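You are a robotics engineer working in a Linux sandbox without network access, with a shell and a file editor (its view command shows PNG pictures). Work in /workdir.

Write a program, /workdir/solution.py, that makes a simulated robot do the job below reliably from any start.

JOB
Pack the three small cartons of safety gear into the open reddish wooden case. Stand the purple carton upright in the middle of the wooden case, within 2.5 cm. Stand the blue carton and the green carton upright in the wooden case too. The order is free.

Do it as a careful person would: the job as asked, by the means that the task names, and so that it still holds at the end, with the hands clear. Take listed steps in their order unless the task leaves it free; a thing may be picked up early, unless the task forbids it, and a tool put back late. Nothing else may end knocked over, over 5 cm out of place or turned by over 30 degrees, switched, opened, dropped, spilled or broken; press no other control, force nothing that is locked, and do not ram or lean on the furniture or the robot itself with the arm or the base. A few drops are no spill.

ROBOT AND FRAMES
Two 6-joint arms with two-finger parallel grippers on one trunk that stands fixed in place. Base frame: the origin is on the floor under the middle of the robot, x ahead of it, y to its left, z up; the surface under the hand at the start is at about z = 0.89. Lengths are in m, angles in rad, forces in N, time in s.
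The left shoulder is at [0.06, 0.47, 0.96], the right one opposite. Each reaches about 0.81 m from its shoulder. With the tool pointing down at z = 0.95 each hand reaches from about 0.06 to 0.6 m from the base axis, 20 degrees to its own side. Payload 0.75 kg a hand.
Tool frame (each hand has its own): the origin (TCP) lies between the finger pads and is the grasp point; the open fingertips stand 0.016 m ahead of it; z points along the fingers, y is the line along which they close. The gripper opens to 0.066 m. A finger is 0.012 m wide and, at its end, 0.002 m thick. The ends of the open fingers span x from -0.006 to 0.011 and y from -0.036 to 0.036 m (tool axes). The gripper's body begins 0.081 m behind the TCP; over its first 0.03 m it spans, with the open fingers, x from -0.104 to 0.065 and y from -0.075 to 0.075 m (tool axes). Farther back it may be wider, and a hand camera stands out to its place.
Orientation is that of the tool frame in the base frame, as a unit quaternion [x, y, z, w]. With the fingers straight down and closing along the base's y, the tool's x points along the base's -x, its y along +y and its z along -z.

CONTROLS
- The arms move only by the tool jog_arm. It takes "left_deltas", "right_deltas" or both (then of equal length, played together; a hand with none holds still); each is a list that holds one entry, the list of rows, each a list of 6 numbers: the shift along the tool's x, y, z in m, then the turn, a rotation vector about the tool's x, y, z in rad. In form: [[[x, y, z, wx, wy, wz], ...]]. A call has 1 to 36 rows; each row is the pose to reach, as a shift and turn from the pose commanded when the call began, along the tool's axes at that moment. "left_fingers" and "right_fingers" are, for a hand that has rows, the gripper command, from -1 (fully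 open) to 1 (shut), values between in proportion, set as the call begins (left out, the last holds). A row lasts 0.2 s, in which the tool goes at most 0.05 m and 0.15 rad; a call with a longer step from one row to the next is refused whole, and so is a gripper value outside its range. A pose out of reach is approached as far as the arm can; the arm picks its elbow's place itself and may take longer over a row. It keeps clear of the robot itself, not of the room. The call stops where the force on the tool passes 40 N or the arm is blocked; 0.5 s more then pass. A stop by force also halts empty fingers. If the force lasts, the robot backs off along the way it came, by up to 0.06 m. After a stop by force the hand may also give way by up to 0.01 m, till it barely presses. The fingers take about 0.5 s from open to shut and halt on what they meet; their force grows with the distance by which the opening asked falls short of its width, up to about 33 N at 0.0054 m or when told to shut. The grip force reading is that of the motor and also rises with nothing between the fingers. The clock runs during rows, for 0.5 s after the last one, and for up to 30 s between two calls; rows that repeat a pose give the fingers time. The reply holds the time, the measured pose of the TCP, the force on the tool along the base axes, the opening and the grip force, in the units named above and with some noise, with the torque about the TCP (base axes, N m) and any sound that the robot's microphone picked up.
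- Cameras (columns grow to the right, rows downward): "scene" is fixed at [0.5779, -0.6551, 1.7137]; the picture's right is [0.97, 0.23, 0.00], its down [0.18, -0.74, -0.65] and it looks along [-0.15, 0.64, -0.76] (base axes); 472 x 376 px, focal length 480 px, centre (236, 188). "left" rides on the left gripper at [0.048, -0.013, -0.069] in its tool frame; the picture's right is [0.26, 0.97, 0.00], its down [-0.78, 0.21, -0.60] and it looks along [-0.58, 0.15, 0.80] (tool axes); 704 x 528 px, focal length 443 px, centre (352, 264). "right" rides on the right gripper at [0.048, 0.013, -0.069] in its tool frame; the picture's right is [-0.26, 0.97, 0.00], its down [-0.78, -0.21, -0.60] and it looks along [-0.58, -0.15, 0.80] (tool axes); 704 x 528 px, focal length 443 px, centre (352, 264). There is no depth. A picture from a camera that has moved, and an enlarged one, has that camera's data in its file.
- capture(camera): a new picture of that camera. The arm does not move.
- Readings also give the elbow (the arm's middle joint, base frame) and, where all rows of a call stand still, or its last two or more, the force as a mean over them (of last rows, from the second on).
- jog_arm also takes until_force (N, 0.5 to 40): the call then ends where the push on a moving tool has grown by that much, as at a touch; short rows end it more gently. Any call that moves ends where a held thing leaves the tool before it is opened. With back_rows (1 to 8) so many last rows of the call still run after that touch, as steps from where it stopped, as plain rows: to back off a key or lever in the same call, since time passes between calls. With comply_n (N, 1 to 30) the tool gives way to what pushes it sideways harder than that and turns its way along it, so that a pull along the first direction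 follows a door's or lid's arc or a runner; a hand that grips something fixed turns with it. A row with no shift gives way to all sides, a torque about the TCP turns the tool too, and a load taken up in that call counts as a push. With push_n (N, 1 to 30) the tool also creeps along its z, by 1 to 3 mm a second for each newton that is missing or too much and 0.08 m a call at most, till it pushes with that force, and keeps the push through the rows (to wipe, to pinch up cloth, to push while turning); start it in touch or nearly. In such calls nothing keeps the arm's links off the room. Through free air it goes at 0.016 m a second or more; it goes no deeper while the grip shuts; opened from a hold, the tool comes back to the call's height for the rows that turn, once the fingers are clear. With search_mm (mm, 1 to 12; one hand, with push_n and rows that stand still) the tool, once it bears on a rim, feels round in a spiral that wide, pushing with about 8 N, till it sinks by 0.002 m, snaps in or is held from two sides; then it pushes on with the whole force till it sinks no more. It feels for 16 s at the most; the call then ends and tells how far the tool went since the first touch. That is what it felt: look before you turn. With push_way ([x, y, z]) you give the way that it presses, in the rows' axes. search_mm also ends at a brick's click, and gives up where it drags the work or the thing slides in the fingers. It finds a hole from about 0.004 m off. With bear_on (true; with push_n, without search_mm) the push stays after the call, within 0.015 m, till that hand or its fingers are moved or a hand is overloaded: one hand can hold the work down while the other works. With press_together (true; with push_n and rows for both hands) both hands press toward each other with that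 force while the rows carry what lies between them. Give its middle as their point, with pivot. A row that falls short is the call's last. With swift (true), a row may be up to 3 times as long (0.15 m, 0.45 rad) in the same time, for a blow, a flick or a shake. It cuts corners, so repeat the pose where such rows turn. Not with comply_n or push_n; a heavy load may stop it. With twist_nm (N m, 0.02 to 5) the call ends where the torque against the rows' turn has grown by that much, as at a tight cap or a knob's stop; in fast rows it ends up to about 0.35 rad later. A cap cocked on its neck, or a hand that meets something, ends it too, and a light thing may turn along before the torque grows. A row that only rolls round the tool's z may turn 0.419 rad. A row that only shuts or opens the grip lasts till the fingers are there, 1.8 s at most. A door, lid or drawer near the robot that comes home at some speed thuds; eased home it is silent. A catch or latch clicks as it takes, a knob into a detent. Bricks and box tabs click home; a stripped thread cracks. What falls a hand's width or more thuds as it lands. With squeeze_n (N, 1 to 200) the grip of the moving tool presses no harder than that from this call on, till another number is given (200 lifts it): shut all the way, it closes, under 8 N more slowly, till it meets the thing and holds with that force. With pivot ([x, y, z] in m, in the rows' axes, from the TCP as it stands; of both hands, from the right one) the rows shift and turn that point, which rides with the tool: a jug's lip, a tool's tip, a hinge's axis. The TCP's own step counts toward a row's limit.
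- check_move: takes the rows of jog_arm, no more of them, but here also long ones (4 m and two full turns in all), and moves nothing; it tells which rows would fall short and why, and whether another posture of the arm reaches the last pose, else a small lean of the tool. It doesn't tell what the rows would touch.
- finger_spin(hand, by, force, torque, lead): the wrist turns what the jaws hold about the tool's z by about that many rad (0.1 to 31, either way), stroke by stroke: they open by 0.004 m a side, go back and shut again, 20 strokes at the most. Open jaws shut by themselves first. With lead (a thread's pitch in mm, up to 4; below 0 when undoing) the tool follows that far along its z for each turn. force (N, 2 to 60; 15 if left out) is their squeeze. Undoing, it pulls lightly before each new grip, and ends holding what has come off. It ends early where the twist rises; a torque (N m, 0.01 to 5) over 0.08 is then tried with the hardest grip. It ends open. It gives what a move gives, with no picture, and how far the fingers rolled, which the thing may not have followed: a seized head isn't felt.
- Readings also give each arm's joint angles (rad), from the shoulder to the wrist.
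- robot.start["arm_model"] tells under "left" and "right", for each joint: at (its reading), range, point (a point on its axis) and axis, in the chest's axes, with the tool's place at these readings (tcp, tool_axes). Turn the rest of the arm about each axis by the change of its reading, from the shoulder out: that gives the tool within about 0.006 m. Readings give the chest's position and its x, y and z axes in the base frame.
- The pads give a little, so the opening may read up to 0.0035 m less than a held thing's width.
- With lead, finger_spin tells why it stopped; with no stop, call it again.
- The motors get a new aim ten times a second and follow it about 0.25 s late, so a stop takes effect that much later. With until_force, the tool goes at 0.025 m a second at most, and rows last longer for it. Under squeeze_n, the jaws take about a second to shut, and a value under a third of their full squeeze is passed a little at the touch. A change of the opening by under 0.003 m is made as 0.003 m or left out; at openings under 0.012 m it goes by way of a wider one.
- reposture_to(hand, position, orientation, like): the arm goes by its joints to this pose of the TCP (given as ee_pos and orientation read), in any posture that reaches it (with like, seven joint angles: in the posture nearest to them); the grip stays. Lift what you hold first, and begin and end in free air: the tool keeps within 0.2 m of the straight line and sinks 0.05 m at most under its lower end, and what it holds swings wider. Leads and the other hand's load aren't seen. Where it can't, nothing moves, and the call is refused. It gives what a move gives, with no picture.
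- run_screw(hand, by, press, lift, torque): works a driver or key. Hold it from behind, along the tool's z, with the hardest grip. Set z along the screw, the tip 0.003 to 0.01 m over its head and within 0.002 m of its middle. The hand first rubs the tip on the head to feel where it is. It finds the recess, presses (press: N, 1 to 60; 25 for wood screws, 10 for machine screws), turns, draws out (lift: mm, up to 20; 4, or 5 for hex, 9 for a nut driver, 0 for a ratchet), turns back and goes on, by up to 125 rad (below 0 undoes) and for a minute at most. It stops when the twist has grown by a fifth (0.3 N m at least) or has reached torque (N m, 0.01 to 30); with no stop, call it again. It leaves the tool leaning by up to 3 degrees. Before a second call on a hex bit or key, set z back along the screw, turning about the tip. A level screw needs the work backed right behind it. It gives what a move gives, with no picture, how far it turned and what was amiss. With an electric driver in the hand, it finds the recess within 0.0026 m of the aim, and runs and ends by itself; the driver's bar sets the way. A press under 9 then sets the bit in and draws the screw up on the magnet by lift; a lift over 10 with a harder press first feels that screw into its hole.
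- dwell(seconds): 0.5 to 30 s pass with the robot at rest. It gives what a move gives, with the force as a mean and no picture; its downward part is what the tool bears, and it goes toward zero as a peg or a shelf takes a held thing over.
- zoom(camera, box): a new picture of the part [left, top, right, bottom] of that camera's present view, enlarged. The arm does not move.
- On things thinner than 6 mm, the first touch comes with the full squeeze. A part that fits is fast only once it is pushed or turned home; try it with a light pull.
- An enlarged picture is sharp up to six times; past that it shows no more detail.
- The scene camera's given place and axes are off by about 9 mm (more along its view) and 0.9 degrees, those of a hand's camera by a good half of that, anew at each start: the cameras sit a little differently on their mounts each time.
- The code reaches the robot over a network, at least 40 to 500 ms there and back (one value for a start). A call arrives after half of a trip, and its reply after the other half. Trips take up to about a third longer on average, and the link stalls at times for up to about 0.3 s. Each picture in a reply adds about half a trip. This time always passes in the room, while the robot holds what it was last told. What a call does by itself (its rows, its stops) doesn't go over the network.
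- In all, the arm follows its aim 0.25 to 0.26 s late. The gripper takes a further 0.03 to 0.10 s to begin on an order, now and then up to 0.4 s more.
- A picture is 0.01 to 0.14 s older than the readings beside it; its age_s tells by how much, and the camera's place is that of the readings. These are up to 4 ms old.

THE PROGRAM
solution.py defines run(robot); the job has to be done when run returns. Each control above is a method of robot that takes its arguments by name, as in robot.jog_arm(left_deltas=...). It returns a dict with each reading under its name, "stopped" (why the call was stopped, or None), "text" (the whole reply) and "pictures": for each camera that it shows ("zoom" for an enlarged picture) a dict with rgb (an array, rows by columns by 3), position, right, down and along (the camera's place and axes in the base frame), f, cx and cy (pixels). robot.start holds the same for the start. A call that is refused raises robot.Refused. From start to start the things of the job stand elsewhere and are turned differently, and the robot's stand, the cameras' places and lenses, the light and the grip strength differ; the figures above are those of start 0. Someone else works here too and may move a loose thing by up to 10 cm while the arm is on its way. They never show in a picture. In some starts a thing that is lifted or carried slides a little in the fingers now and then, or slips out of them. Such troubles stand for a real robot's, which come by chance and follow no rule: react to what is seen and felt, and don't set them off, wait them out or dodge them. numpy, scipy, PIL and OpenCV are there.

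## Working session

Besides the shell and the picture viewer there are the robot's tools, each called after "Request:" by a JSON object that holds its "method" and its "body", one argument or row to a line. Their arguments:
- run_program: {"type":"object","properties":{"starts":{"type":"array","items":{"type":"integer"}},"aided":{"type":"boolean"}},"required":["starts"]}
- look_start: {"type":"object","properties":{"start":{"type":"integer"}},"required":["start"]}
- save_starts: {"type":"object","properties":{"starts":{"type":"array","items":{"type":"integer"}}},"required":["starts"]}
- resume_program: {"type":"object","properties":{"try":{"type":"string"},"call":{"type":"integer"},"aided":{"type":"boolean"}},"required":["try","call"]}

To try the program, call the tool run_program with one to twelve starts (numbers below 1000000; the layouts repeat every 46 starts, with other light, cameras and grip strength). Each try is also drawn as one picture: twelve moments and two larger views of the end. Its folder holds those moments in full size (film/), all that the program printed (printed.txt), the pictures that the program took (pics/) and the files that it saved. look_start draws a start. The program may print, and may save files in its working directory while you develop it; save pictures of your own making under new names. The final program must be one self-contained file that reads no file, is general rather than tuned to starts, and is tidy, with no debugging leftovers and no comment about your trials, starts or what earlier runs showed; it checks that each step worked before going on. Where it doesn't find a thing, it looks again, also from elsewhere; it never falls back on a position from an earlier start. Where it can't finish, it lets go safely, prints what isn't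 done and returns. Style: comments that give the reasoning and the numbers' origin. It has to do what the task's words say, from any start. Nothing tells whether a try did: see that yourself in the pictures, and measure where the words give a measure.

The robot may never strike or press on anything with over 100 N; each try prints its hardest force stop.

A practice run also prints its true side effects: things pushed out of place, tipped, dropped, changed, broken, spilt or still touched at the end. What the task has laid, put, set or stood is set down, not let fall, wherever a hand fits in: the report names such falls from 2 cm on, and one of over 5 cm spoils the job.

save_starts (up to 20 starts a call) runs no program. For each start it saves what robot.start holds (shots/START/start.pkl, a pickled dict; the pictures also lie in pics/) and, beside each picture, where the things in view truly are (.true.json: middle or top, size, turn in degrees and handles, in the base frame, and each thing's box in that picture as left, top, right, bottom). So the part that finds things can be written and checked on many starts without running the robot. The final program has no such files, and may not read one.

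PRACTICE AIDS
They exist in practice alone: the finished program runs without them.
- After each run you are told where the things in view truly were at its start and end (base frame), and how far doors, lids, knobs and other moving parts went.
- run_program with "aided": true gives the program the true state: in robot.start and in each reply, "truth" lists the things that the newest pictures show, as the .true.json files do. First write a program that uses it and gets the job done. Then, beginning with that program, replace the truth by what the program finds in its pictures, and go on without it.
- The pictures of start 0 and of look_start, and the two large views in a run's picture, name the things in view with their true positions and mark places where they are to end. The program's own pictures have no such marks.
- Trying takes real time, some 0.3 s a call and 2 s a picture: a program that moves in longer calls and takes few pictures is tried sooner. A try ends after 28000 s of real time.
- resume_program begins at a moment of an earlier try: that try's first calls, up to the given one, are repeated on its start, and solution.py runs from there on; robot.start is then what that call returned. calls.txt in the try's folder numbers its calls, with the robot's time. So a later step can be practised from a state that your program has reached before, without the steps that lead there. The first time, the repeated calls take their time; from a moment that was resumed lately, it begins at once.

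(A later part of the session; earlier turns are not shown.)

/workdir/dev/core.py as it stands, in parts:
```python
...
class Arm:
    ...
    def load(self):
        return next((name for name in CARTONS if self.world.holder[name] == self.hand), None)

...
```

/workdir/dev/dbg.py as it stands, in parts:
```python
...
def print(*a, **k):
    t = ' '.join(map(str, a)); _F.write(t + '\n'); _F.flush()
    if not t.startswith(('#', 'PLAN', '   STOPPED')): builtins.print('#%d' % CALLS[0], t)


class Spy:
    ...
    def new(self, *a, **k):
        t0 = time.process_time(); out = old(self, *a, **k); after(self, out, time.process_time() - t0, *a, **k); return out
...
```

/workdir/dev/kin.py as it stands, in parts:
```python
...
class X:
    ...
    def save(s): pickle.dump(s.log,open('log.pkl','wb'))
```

Request:
{"method": "run_program", "body": {
  "starts": [7,25,2,5,8,11,14,17,20,23],
  "aided": true
}}

```text
start 7: the program ran to its end; ended at 273 s after 163 calls; force stops 0; side effects: box lens wipes tipped; box lens wipes is still touched; box lens wipes was dropped, not set down; picture: runs/047_start7/film.png
truly, at the start (base frame, m): box of mask filters middle [0.361, -0.006, 0.94], turned 90.0 degrees; cherry box top [0.58, 0.019, 0.9], turned 95.0 degrees; box of nitrile gloves middle [0.297, -0.196, 0.94], turned 59.0 degrees; box of lens wipes middle [0.291, 0.099, 0.94], turned -8.0 degrees; cherry box middle [0.58, 0.019, 0.925], turned 95.0 degrees
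truly, at the end (base frame, m): box of mask filters middle [0.58, 0.018, 0.95], turned 34.0 degrees; cherry box top [0.58, 0.019, 0.9], turned 95.0 degrees; box of nitrile gloves middle [0.504, -0.028, 0.95], turned 51.0 degrees; box of lens wipes middle [0.199, 0.03, 0.862], turned 0.0 degrees; sanding blank middle [0.522, 0.52, 0.905], turned 70.0 degrees; hex bolt middle [0.397, 0.648, 0.898], turned 40.0 degrees
#106 Trying anew: TEST DROP green
#135 Trying anew: not found: green
#163 Not done: green not packed.

start 25: the program ran to its end; ended at 314 s after 195 calls; force stops 0; side effects: none; picture: runs/047_start25/film.png
truly, at the start (base frame, m): box of mask filters middle [0.389, -0.214, 0.94], turned 90.0 degrees; cherry box top [0.664, -0.287, 0.9], turned 91.0 degrees; box of nitrile gloves middle [0.418, -0.348, 0.94], turned 84.0 degrees; box of lens wipes middle [0.527, 0.087, 0.94], turned -46.0 degrees; hex bolt middle [0.497, 0.698, 0.898], turned 40.0 degrees; sanding blank middle [0.69, 0.422, 0.905], turned 70.0 degrees; cherry box middle [0.664, -0.287, 0.925], turned 91.0 degrees; hex nut middle [0.786, 0.458, 0.899], turned 1.0 degrees
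truly, at the end (base frame, m): box of mask filters middle [0.662, -0.288, 0.95], turned -165.0 degrees; cherry box top [0.664, -0.287, 0.9], turned 91.0 degrees; box of nitrile gloves middle [0.593, -0.245, 0.95], turned 16.0 degrees; box of lens wipes middle [0.583, -0.333, 0.95], turned -87.0 degrees
#70 Trying anew: TEST DROP green
#175 DANGLES scene green [-1. -1. 17.]
#195 All cartons are packed.

start 2: the program ran to its end; ended at 564 s after 420 calls; force stops 0; side effects: box nitrile gloves broken; picture: runs/047_start2/film.png
truly, at the start (base frame, m): box of mask filters middle [0.353, 0.04, 0.94], turned 90.0 degrees; cherry box top [0.595, 0.016, 0.9], turned -159.0 degrees; box of nitrile gloves middle [0.484, -0.228, 0.94], turned -160.0 degrees; box of lens wipes middle [0.41, 0.06, 0.94], turned 90.0 degrees; cherry box middle [0.595, 0.016, 0.925], turned -159.0 degrees
truly, at the end (base frame, m): box of mask filters middle [0.598, 0.017, 0.95], turned -69.0 degrees; box of nitrile gloves middle [0.532, 0.066, 0.95], turned -83.0 degrees; box of lens wipes middle [0.587, -0.069, 0.95], turned 21.0 degrees; wrench middle [0.389, -0.68, 0.893], turned 20.0 degrees; sanding blank middle [0.59, 0.51, 0.905], turned 70.0 degrees
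truly, parts that move: spindle sander switch turns from 0 (shut) to 50 (open) degrees: -0 at the start, -0 to -0 on the way, -0 at the end
#100 DANGLES left blue [-38.  -0.  61.]
#102 The blue carton has slid by 0.049 m; it is set down to be taken anew.
#142 Trying anew: TEST DROP blue
#146 NUDGE roll right cost 0.7 lean 0 [ 483. -349.] [-69.5   0.5]
#146 The blue carton lies flat; it is moved with the fingertips.
#178 after [-4.  -1.1  0.5] votes 2.0
#197 The blue carton has slid by 0.031 m; it is set down to be taken anew.
#250 Trying anew: a thing is gone from its place
#271 Trying anew: the right arm was stopped in row 8 (right hand): the held thing left the tool; the commanded pose is now the measured one
#279 NUDGE roll right cost 0.7 lean -30 [ 407. -428.] [-69.5  -2.4]
#279 The blue carton lies flat; it is moved with the fingertips.
#311 after [-1.  -3.1  0. ] votes 2.2
#339 Trying anew: the way to the blue carton's spot is not as planned
#420 All cartons are packed.

start 5: the program ran to its end; ended at 259 s after 186 calls; force stops 0; side effects: none; picture: runs/047_start5/film.png
truly, at the start (base frame, m): box of mask filters middle [0.297, 0.061, 0.94], turned 90.0 degrees; cherry box top [0.599, -0.155, 0.9], turned 170.0 degrees; box of nitrile gloves middle [0.339, -0.115, 0.94], turned 111.0 degrees; box of lens wipes middle [0.481, 0.072, 0.94], turned -162.0 degrees; cherry box middle [0.599, -0.155, 0.925], turned 170.0 degrees
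truly, at the end (base frame, m): box of mask filters middle [0.601, -0.152, 0.95], turned 35.0 degrees; cherry box top [0.599, -0.155, 0.9], turned 170.0 degrees; box of nitrile gloves middle [0.615, -0.228, 0.95], turned 65.0 degrees; box of lens wipes middle [0.53, 0.04, 0.942], turned -162.0 degrees; hex bolt middle [0.397, 0.548, 0.898], turned 40.0 degrees; sanding blank middle [0.59, 0.556, 0.905], turned 70.0 degrees
truly, parts that move: tailstock crank turns from 0 (shut) to 1440 (open) degrees: 0 at the start, 0 to 0 on the way, 0 at the end
#27 The purple carton has slid by 0.018 m; it is set down to be taken anew.
#129 Trying anew: TEST DROP green
#158 Trying anew: not found: green
#186 Not done: green not packed.

start 8: the program ran to its end; ended at 1733 s after 1149 calls; force stops 0; side effects: box mask filters tipped; picture: runs/047_start8/film.png
truly, at the start (base frame, m): box of mask filters middle [0.453, -0.029, 0.94], turned 90.0 degrees; cherry box top [0.665, 0.072, 0.9], turned 12.0 degrees; box of nitrile gloves middle [0.368, -0.02, 0.94], turned -174.0 degrees; box of lens wipes middle [0.445, 0.217, 0.94], turned -70.0 degrees; wrench middle [0.439, -0.78, 0.893], turned 20.0 degrees
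truly, at the end (base frame, m): box of mask filters middle [0.53, -0.008, 0.91], turned 102.0 degrees; box of nitrile gloves middle [0.646, -0.015, 0.95], turned -139.0 degrees; box of lens wipes middle [0.615, 0.131, 0.95], turned -3.0 degrees; hex bolt middle [0.447, 0.648, 0.898], turned 40.0 degrees
 is moved with the fingertips.
#724 after [58.9 54.1 -0. ] votes 8.4
#724 NUDGE drag right cost 9.6 lean 45 [535. -11.] [-59.  -54.1]
#724 The purple carton lies flat; it is moved with the fingertips.
#757 after [59.6 54.6  0. ] votes 9.7
#757 NUDGE drag right cost 9.6 lean 45 [535. -10.] [-58.9 -54.2]
#757 The purple carton lies flat; it is moved with the fingertips.
#787 after [58.7 54.9 -0. ] votes 11.0
#787 NUDGE drag right cost 9.6 lean 45 [535.  -9.] [-58.7 -54.3]
#787 The purple carton lies flat; it is moved with the fingertips.
#817 after [60.9 53.2  0. ] votes 0.9
#817 NUDGE drag right cost 9.5 lean 45 [537. -10.] [-58.8 -54.2]
#817 The purple carton lies flat; it is moved with the fingertips.
#847 after [56.4 55.9  0. ] votes 2.2
#847 NUDGE drag right cost 9.6 lean 45 [535.  -9.] [-58.9 -54.1]
#847 The purple carton lies flat; it is moved with the fingertips.
#877 after [58.8 54.3  0. ] votes 3.5
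#877 NUDGE drag right cost 9.6 lean 45 [535.  -9.] [-58.7 -54.3]
#877 The purple carton lies flat; it is moved with the fingertips.
#909 after [59.2 54.6 -0. ] votes 4.8
#909 NUDGE drag right cost 9.6 lean 45 [535.  -8.] [-59. -54.]
#909 The purple carton lies flat; it is moved with the fingertips.
#937 after [58.3 53.5 -0. ] votes 6.1
#937 NUDGE drag right cost 9.6 lean 45 [534.  -9.] [-58.9 -54.2]
#937 The purple carton lies flat; it is moved with the fingertips.
#967 after [58.1 54.2  0. ] votes 7.4
#967 NUDGE drag right cost 9.6 lean 45 [534.  -9.] [-58.9 -54.2]
#967 The purple carton lies flat; it is moved with the fingertips.
#996 after [59.7 55.4 -0. ] votes 8.7
#996 NUDGE drag right cost 9.6 lean 45 [534.  -7.] [-59.2 -53.8]
#996 The purple carton lies flat; it is moved with the fingertips.
#1024 after [59.3 54.2  0. ] votes 10.0
#1024 NUDGE drag right cost 9.6 lean 45 [535.  -7.] [-58.9 -54.1]
#1024 The purple carton lies flat; it is moved with the fingertips.
#1054 after [58.7 54.7 -0. ] votes 11.3
#1054 NUDGE drag right cost 9.6 lean 45 [534.  -7.] [-58.8 -54.3]
#1054 The purple carton lies flat; it is moved with the fingertips.
#1086 after [58.8 54.2  0. ] votes 12.6
#1086 NUDGE drag right cost 9.6 lean 45 [534.  -7.] [-58.7 -54.4]
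#1086 The purple carton lies flat; it is moved with the fingertips.
#1117 after [58.3 55.2 -0. ] votes 13.9
#1117 NUDGE drag left cost 9.6 lean 45 [534.  -6.] [-58.8 -54.3]
#1117 The purple carton lies flat; it is moved with the fingertips.
#1149 after [59.1 52.1  0. ] votes 15.1
#1149 Not done: purple not packed.

start 11: the program ran to its end; ended at 254 s after 154 calls; force stops 0; side effects: none; picture: runs/047_start11/film.png
truly, at the start (base frame, m): box of mask filters middle [0.277, -0.018, 0.94], turned 90.0 degrees; cherry box top [0.585, 0.116, 0.9], turned 165.0 degrees; box of nitrile gloves middle [0.359, -0.001, 0.94], turned -133.0 degrees; box of lens wipes middle [0.289, 0.106, 0.94], turned 140.0 degrees; cherry box middle [0.585, 0.116, 0.925], turned 165.0 degrees
truly, at the end (base frame, m): box of mask filters middle [0.585, 0.115, 0.95], turned 0.0 degrees; cherry box top [0.585, 0.116, 0.9], turned 165.0 degrees; box of nitrile gloves middle [0.526, 0.059, 0.95], turned -15.0 degrees; box of lens wipes middle [0.621, 0.177, 0.95], turned -180.0 degrees; sanding blank middle [0.542, 0.57, 0.905], turned 70.0 degrees; wrench middle [0.389, -0.73, 0.893], turned 20.0 degrees
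#65 Trying anew: TEST DROP purple
#154 All cartons are packed.

start 14: the program ran to its end; ended at 248 s after 194 calls; force stops 0; side effects: none; picture: runs/047_start14/film.png
truly, at the start (base frame, m): box of mask filters middle [0.473, 0.129, 0.94], turned 90.0 degrees; cherry box top [0.68, 0.23, 0.9], turned 18.0 degrees; box of nitrile gloves middle [0.492, -0.074, 0.94], turned 43.0 degrees; box of lens wipes middle [0.378, 0.276, 0.94], turned -118.0 degrees; cherry box middle [0.68, 0.23, 0.925], turned 18.0 degrees
truly, at the end (base frame, m): box of mask filters middle [0.679, 0.23, 0.95], turned 137.0 degrees; box of nitrile gloves middle [0.619, 0.291, 0.95], turned 17.0 degrees; box of lens wipes middle [0.673, 0.153, 0.95], turned 2.0 degrees; hex bolt middle [0.447, 0.698, 0.898], turned 40.0 degrees
#108 Trying anew: TEST DROP blue
#194 All cartons are packed.

start 17: the program ran to its end; ended at 246 s after 147 calls; force stops 0; side effects: none; picture: runs/047_start17/film.png
truly, at the start (base frame, m): box of mask filters middle [0.432, -0.328, 0.94], turned 90.0 degrees; cherry box top [0.676, -0.369, 0.9], turned 33.0 degrees; box of nitrile gloves middle [0.341, -0.464, 0.94], turned -7.0 degrees; box of lens wipes middle [0.398, -0.14, 0.94], turned -49.0 degrees; tailstock crank middle [0.377, 0.57, 1.191], turned to 0.0 degrees (shut 0.0, open 1440.0); cedar offcut middle [0.298, 0.55, 0.899], turned 87.0 degrees; hex bolt middle [0.397, 0.348, 0.898], turned 40.0 degrees; sanding blank middle [0.59, 0.27, 0.905], turned 70.0 degrees; cherry box middle [0.676, -0.369, 0.925], turned 33.0 degrees
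truly, at the end (base frame, m): box of mask filters middle [0.673, -0.366, 0.95], turned -12.0 degrees; cherry box top [0.676, -0.369, 0.9], turned 33.0 degrees; box of nitrile gloves middle [0.68, -0.45, 0.95], turned 32.0 degrees; box of lens wipes middle [0.659, -0.283, 0.95], turned 138.0 degrees; tailstock crank middle [0.377, 0.57, 1.191], turned to 0.0 degrees (shut 0.0, open 1440.0); hex bolt middle [0.397, 0.348, 0.898], turned 40.0 degrees; sanding blank middle [0.59, 0.27, 0.905], turned 70.0 degrees
truly, parts that move: tailstock crank turns from 0 (shut) to 1440 (open) degrees: 0 at the start, 0 to 0 on the way, 0 at the end
#66 Trying anew: TEST DROP green
#147 All cartons are packed.

start 20: the program ran to its end; ended at 286 s after 183 calls; force stops 0; side effects: box lens wipes broken; picture: runs/047_start20/film.png
truly, at the start (base frame, m): box of mask filters middle [0.333, -0.01, 0.94], turned 90.0 degrees; cherry box top [0.647, 0.061, 0.9], turned 48.0 degrees; box of nitrile gloves middle [0.407, -0.083, 0.94], turned 129.0 degrees; box of lens wipes middle [0.46, 0.317, 0.94], turned 131.0 degrees; cherry box middle [0.647, 0.061, 0.925], turned 48.0 degrees
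truly, at the end (base frame, m): box of mask filters middle [0.646, 0.062, 0.95], turned 139.0 degrees; cherry box top [0.647, 0.061, 0.9], turned 48.0 degrees; box of nitrile gloves middle [0.554, 0.077, 0.95], turned 123.0 degrees; box of lens wipes middle [0.624, 0.146, 0.95], turned -28.0 degrees; wrench middle [0.389, -0.73, 0.893], turned 20.0 degrees
#68 Trying anew: TEST DROP green
#72 NUDGE roll left cost 0.4 lean 0 [347. 269.] [-15.2  67.8]
#72 The green carton lies flat; it is moved with the fingertips.
#101 after [-0.2  2.7 -0. ] votes 0.6
#183 All cartons are packed.

start 23: the program ran to its end; ended at 384 s after 230 calls; force stops 0; side effects: none; picture: runs/047_start23/film.png
truly, at the start (base frame, m): box of mask filters middle [0.291, 0.131, 0.94], turned 90.0 degrees; cherry box top [0.612, 0.145, 0.9], turned 23.0 degrees; box of nitrile gloves middle [0.413, -0.08, 0.94], turned -156.0 degrees; box of lens wipes middle [0.32, 0.303, 0.94], turned -59.0 degrees; cherry box middle [0.612, 0.145, 0.925], turned 23.0 degrees
truly, at the end (base frame, m): box of mask filters middle [0.611, 0.146, 0.95], turned 113.0 degrees; cherry box top [0.612, 0.145, 0.9], turned 23.0 degrees; box of nitrile gloves middle [0.629, 0.23, 0.95], turned -52.0 degrees; box of lens wipes middle [0.544, 0.202, 0.95], turned 24.0 degrees
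#27 Trying anew: TEST DROP purple
#230 All cartons are packed.
```

```bash
cd /workdir && for s in 20 2; do echo "== $s"; awk '/NUDGE/{p=1} p&&/^after/{print;p=0} p' runs/047_start$s/trace.txt | grep -a " nl\|fingers\|Trying\|NUDGE\|after" | cut -c1-130 | head -40; done
```

```text
== 20
NUDGE roll left cost 0.4 lean 0 [347. 269.] [-15.2  67.8]
#74   l t114 fingers 66 -> 65.9 force 0.1
#78   l t120 n18 to [354 249 971] miss [-2.7 -1.6 -3.7] 0.6deg F[ 3 -2  7] open 65.9 q4 87 nl
#80   l t122 fingers 66 -> 65.9 force 0.1
#81   l t123 n7 to [354 250 941] miss [-0.7  0.4 -3.8] 0.5deg F[ 2 -3  6] open 65.9 q4 82 nl
#84   l t127 n21 to [350 267 941] miss [-1.6 -1.  -1.4] 0.3deg F[ 14 -12   0] open 65.9 q4 81 nl
#85   l t128 n1 to [350 267 932] miss [-1.5 -0.4  2.5] 0.2deg F[-1 -1 12] open 65.9 q4 80 nl
#86   l t129 n1 to [350 267 925] miss [-1.2 -0.7  7.1] 0.6deg F[ 2 -4 25] open 65.9 q4 79 nl
#87   l t130 n1 to [350 267 927] miss [-0.8 -0.8  4.9] 0.7deg F[ 3 -4 21] open 65.9 q4 79 nl
#88   l t136 fingers 58 -> 63.2 force 2.1
#89   l t139 n21 to [347 279 937] miss [-0.6 -3.   6.3] 1.2deg F[ 12 -10   9] open 57.8 q4 69 nl
#90   l t142 n21 to [344 291 944] miss [-0.1 -5.8  7. ] 1.6deg F[11 -9 12] open 56.7 q4 60 nl
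#91   l t144 n21 to [341 305 949] miss [ 0.2 -5.3  8.2] 1.4deg F[10 -8 14] open 56.7 q4 54 nl
#92   l t147 n21 to [338 320 951] miss [ 1.  -5.8  9.2] 1.5deg F[ 9 -5 14] open 56.7 q4 52 nl
#93   l t150 n21 to [335 334 949] miss [ 1.4 -5.2  8.6] 1.4deg F[-4  0 25] open 58.0 q4 56 nl
#94   l t152 n21 to [331 348 945] miss [ 1.8 -4.8  8.2] 1.4deg F[ 2 -2 21] open 58.6 q4 63 nl
#95   l t154 n21 to [328 363 966] miss [-1.4 -2.3 -1. ] 0.5deg F[  0  -3 -11] open 56.7 q4 68 nl
#98   l t161 fingers 66 -> 65.7 force 0.0
after [-0.2  2.7 -0. ] votes 0.6
== 2
NUDGE roll right cost 0.7 lean 0 [ 483. -349.] [-69.5   0.5]
#148   r t195 fingers 66 -> 66.0 force 0.2
#152   r t199 n18 to [ 500 -347  971] miss [-0.   1.  -0.4] 0.5deg F[5 1 6] open 66.0 q4 106 nl
#154   r t201 fingers 66 -> 66.0 force 0.0
#155   r t202 n7 to [ 499 -347  941] miss [ 1.4 -0.8 -1.4] 0.3deg F[5 1 7] open 66.0 q4 101 nl
#160   r t207 n21 to [ 481 -347  941] miss [2.  0.8 2.7] 0.6deg F[23  5  2] open 66.0 q4 98 nl
#161   r t208 n1 to [ 481 -347  936] miss [1.7 1.2 1.8] 0.4deg F[4 0 7] open 66.0 q4 97 nl
#162   r t208 n1 to [ 481 -347  929] miss [2.4 1.  5.4] 0.7deg F[ 3  1 10] open 66.0 q4 96 nl
#163   r t210 n1 to [ 481 -347  922] miss [ 2.2  0.6 11.9] 1.0deg F[17  4 24] open 66.0 q4 96 nl
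#164   r t210 n1 to [ 481 -347  927] miss [1.8 0.8 7. ] 0.9deg F[-5 -2 11] open 66.0 q4 96 nl
#165   r t216 fingers 58 -> 65.5 force 2.7
#166   r t219 n21 to [ 470 -347  937] miss [3.1 0.2 6.4] 1.0deg F[19  4  5] open 64.8 q4 81 nl
#167   r t221 n21 to [ 456 -346  945] miss [3.5 0.2 7.2] 1.3deg F[17  3  6] open 64.8 q4 66 nl
#168   r t224 n21 to [ 442 -346  950] miss [3.6 0.3 7. ] 1.2deg F[16  4  5] open 65.0 q4 52 nl
#169   r t226 n21 to [ 427 -346  952] miss [4.4 0.4 7. ] 1.1deg F[15  4  4] open 65.3 q4 38 nl
#170   r t228 n21 to [ 412 -346  951] miss [4.6 1.2 7.7] 1.1deg F[12  6  5] open 65.4 q4 29 nl
#171   r t231 n21 to [ 398 -346  947] miss [3.2 2.  8.7] 1.4deg F[8 4 5] open 65.0 q4 33 nl
#172   r t233 n21 to [ 383 -346  968] miss [ 0.5 -0.7 -1.6] 0.5deg F[13  5 -3] open 58.3 q4 34 nl
#175   r t238 fingers 66 -> 66.0 force 0.0
after [-4.  -1.1  0.5] votes 2.0
NUDGE roll right cost 0.7 lean -30 [ 407. -428.] [-69.5  -2.4]
#281   r t388 fingers 66 -> 66.0 force 0.2
#285   r t392 n18 to [ 426 -419  968] miss [-0.6  4.1 -1.1] 0.7deg F[4 2 5] open 66.0 q4 100 nl
#287   r t394 fingers 66 -> 66.0 force 0.0
#289   r t396 n7 to [ 428 -418  938] miss [-0.5  1.8 -1.3] 0.4deg F[4 2 6] open 66.0 q4 96 nl
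#294   r t401 n21 to [ 410 -418  938] miss [-1.2  1.1 -0.4] 0.3deg F[17  6  0] open 66.0 q4 95 nl
#295   r t402 n1 to [ 410 -418  930] miss [-1.4  0.7  4.2] 0.4deg F[ 4  3 12] open 66.0 q4 94 nl
#296   r t402 n1 to [ 410 -418  923] miss [-1.3  1.1 10.4] 0.7deg F[ 5  7 25] open 66.0 q4 94 nl
#297   r t403 n1 to [ 410 -418  929] miss [-1.3  1.1  4.9] 0.8deg F[ 4  6 20] open 66.0 q4 94 nl
#298   r t409 fingers 58 -> 65.5 force 2.7
#299   r t412 n21 to [ 399 -418  938] miss [ 1.5 -0.4  5.2] 0.4deg F[16  6  7] open 60.1 q4 85 nl
#300   r t414 n21 to [ 386 -418  946] miss [ 2.4 -0.5  6.2] 0.8deg F[16  6 10] open 59.7 q4 76 nl
#301   r t417 n21 to [ 373 -419  950] miss [ 2.9 -1.1  7.6] 1.0deg F[14  6 10] open 59.1 q4 69 nl
#302   r t419 n21 to [ 358 -419  952] miss [ 2.9 -1.4  7.7] 1.2deg F[11  5 12] open 59.2 q4 65 nl
#303   r t422 n21 to [ 344 -419  952] miss [ 3.1 -0.2  7.8] 1.2deg F[11  3  8] open 60.1 q4 64 nl
#304   r t424 n21 to [ 330 -419  948] miss [3.1 0.3 5.3] 1.2deg F[ 3  0 17] open 66.0 q4 68 nl
#305   r t426 n21 to [ 315 -419  969] miss [-1.6  0.5 -2.5] 0.6deg F[  0   0 -11] open 57.4 q4 72 nl
#308   r t432 fingers 66 -> 66.0 force 0.0
after [-1.  -3.1  0. ] votes 2.2
```

```bash
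cd /workdir && echo "== 8"; head -12 runs/047_start8/printed.txt | cut -c1-150; awk '/NUDGE/{n++} n==1' runs/047_start8/trace.txt | grep -a " nl\|fingers\|Trying\|NUDGE\|after" | cut -c1-130 | head -24; echo "== 5"; grep -a -A14 "TEST DROP" runs/047_start5/trace.txt | cut -c1-150; echo "== 25"; grep -a -B4 -A5 DANGLES runs/047_start25/trace.txt | cut -c1-170; ls runs/047_start5/pics | grep png | sed -n '50,70p' | tr '\n' ' '
```

```text
== 8
#66 Trying anew: TEST DROP purple
#120 Trying anew: the right hand has met something on its way down
#126 NUDGE drag left cost 10.8 lean 45 [533.  -2.] [-125.5  -99.2]
#126 The purple carton lies flat; it is moved with the fingertips.
#155 after [125.8  99.5  -0.1] votes 0.9
#155 NUDGE drag left cost 10.8 lean 45 [533.  -1.] [-125.8  -98.9]
#155 The purple carton lies flat; it is moved with the fingertips.
#164 Trying anew: the left hand does not get to its place
#168 NUDGE drag left cost 10.8 lean 45 [533.  -1.] [-125.9  -98.8]
#168 The purple carton lies flat; it is moved with the fingertips.
#199 after [126.2  97.6   0.1] votes 0.9
#199 NUDGE drag left cost 10.8 lean 45 [534.  -3.] [-125.7  -98.9]
NUDGE drag left cost 10.8 lean 45 [533.  -2.] [-125.5  -99.2]
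#128   l t189 fingers 66 -> 66.0 force 0.0
#134   l t196 n13 to [525   4 978] miss [1.7 0.8 1.3] 0.4deg F[ 5 -5  7] open 66.0 q4 37 nl
#136   l t200 fingers 20 -> 20.1 force 0.1
#137   l t202 n7 to [525   5 948] miss [ 0.8 -0.   0.3] 0.2deg F[ 5 -4  6] open 20.1 q4 33 nl
#138   l t202 n21 to [525   5 948] miss [ 0.9 -0.1  0.1] 0.2deg F[ 4 -4 -6] open 20.1 q4 33 nl
#139   l t203 n1 to [525   5 942] miss [1.6 0.2 5.6] 0.6deg F[ 7 -8  9] open 20.1 q4 32 nl
#140   l t205 n1 to [525   5 934] miss [ 3.  -1.1 13.6] 1.7deg F[ 5 -6 12] open 20.1 q4 30 nl
#141   l t206 fingers 20 -> 20.1 force 0.1
#142   l t208 n21 to [504 -12 934] miss [ 1.3 -1.5 13.2] 0.9deg F[ 14 -16   2] open 20.1 q4 32 nl
#143   l t210 n21 to [483 -28 934] miss [ 2.2 -0.6 12.2] 1.2deg F[-4  8  8] open 20.1 q4 32 nl
#144   l t212 n21 to [462 -45 934] miss [ 1.4 -1.2  4. ] 0.6deg F[-9 16 -1] open 20.1 q4 34 nl
#145   l t213 n21 to [441 -61 934] miss [ 1.7 -0.3  4.1] 0.4deg F[-12  22  -1] open 20.1 q4 36 nl
#146   l t215 n21 to [420 -78 934] miss [ 1.  -1.4  4.2] 0.3deg F[-10  23  -2] open 20.1 q4 38 nl
#147   l t216 n21 to [399 -94 934] miss [ 2.3 -1.6  4.3] 0.3deg F[-9 24 -2] open 20.1 q4 40 nl
#148   l t218 n21 to [399 -94 967] miss [ 1.3 -0.8  3.3] 0.2deg F[ 0  2 -9] open 20.1 q4 44 nl
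#149   l t220 fingers 55 -> 55.2 force 0.1
#152   l t228 fingers 66 -> 66.0 force 0.1
after [125.8  99.5  -0.1] votes 0.9
== 5
Trying anew: TEST DROP green
#130   r t187 n60 to [ 280 -380 1150] miss [ 1.2 -3.   1. ] 1.4deg F[8 2 8] open 66.0 q4 87
#131 look left: C<608,-154,924> P(9,0,0;0) B(8,0,0;0)  cal lr 0.4s
#132 look right: C<608,-154,924> P(9,0,0;0) B(8,0,0;-0)  cal lr 0.4s
#133 look scene: C<608,-154,924> P(9,0,0;0) B(8,0,0;-0)  cal lr 0.3s
#134 look scene: C<608,-154,924> P(9,0,0;0) B(8,0,0;-0)  cal lr 0.4s
#135 look scene: C<608,-154,924> P(9,0,0;0) B(8,0,0;-0)  cal lr 0.3s
#136 look scene: C<608,-154,924> P(9,0,0;0) B(8,0,0;-0)  cal lr 0.3s
#137   l t194 n60 to [ 379  169 1070] miss [ 1.3 -0.2  1.1] 0.2deg F[-12  14 -11] open 66.0 q4 96
#138 look left: c(9,0,-1;0) P(9,-0,0;0) B(9,-0,0;-0)  cal lr 0.4s
#139   l t196 n60 to [ 319    6 1070] miss [-0.1  2.  -0.4] 0.8deg F[-9 18 -8] open 66.0 q4 85
#140 look left: C(9,0,-1;0) P(9,-0,0;0) b(9,-0,0;-0)  cal lr 0.4s
#141   l t199 n60 to [ 555  118 1070] miss [-0.8  0.9 -2.6] 0.3deg F[-18  15  -8] open 66.0 q4 69
#142 look left: C(9,0,-1;0) P(9,-0,0;0) b(9,-0,0;-0)  cal lr 0.3s
#143   l t202 n60 to [ 582  319 1070] miss [ 1.  -2.   3.8] 0.7deg F[21 -7  5] open 66.0 q4 83
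== 25
#172 look right: c(8,-5,-1;-0) p(8,-5,0;-0) b(8,-6,0;-1) G*[-11,36,l39](8,-5,1;-1)  cal lr 0.2s
PLAN green right lean 39 d36 b11 to (-40,80) cost 0.0/4.5 0.8s
#173   r t286 n60 to [ 594 -344 1094] miss [-4.1  1.8  6.6] 0.7deg F[-5  1 -8] open 35.7 q4 91
#174 look left: C(7,-5,-1;-0) P(7,-6,0;-0) B(6,-7,0;-1) G*[-13,35,l39](1,-1,-0;-1)  cal lr 0.2s
DANGLES scene green [-1. -1. 17.]
#175 look scene: C(7,-5,-1;-0) P(7,-5,0;-0) B(7,-6,0;-1) G*[-1,33,l40](1,-13,-3;-2)  cal lr 0.2s
#176 look right: c(6,-3,-1;-0) P(6,-3,0;-0) b(6,-4,0;-1) G*[-16,38,l39](6,3,3;-3)  cal lr 0.2s
#177   r t289 n1 to [ 589 -347 1101] miss [ 1.3 -0.2  0.3] 0.3deg F[24  1  6] open 35.7 q4 92
#178   r t293 n24 to [ 589 -347  987] miss [-0.6  0.1 -4.4] 0.5deg F[-2 -1  4] open 35.7 q4 90 nl
#179 look left: C(6,-3,-1;-0) P(6,-3,0;-0) B(6,-4,0;-1) g*[-16,38,l39]?(7,2,7;-2)  cal lr 0.2s
132_zoom.png 133_right.png 135_zoom.png 136_right.png 138_right.png 142_right.png 145_left.png 146_zoom.png 147_right.png 153_left.png 154_right.png 155_scene.png 156_zoom.png 157_zoom.png 158_zoom.png 160_left.png 162_left.png 165_left.png 167_left.png 169_left.png 173_right.png 
```

```bash
cd /workdir && python - <<'EOF'
from PIL import Image
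import pickle
fs=['runs/047_start5/pics/%s.png'%k for k in ('156_zoom','153_left','160_left')]
M=Image.new('RGB',(500*3,400))
for i,f in enumerate(fs): M.paste(Image.open(f).convert('RGB').resize((500,400)),(i*500,0))
M.save('dev/a.png')
L=pickle.load(open('runs/047_start5/log.pkl','rb'))
print([x for x in L[133][2]['truth'] if 'wipes' in x['name']])
EOF
```

```text
[{'name': 'box of lens wipes', 'centre': [0.53, 0.04, 0.942], 'size': [0.075, 0.04, 0.1], 'yaw': -162.0, 'tilt': 35, 'foot_top_z': [0.89, 0.995]}]
```

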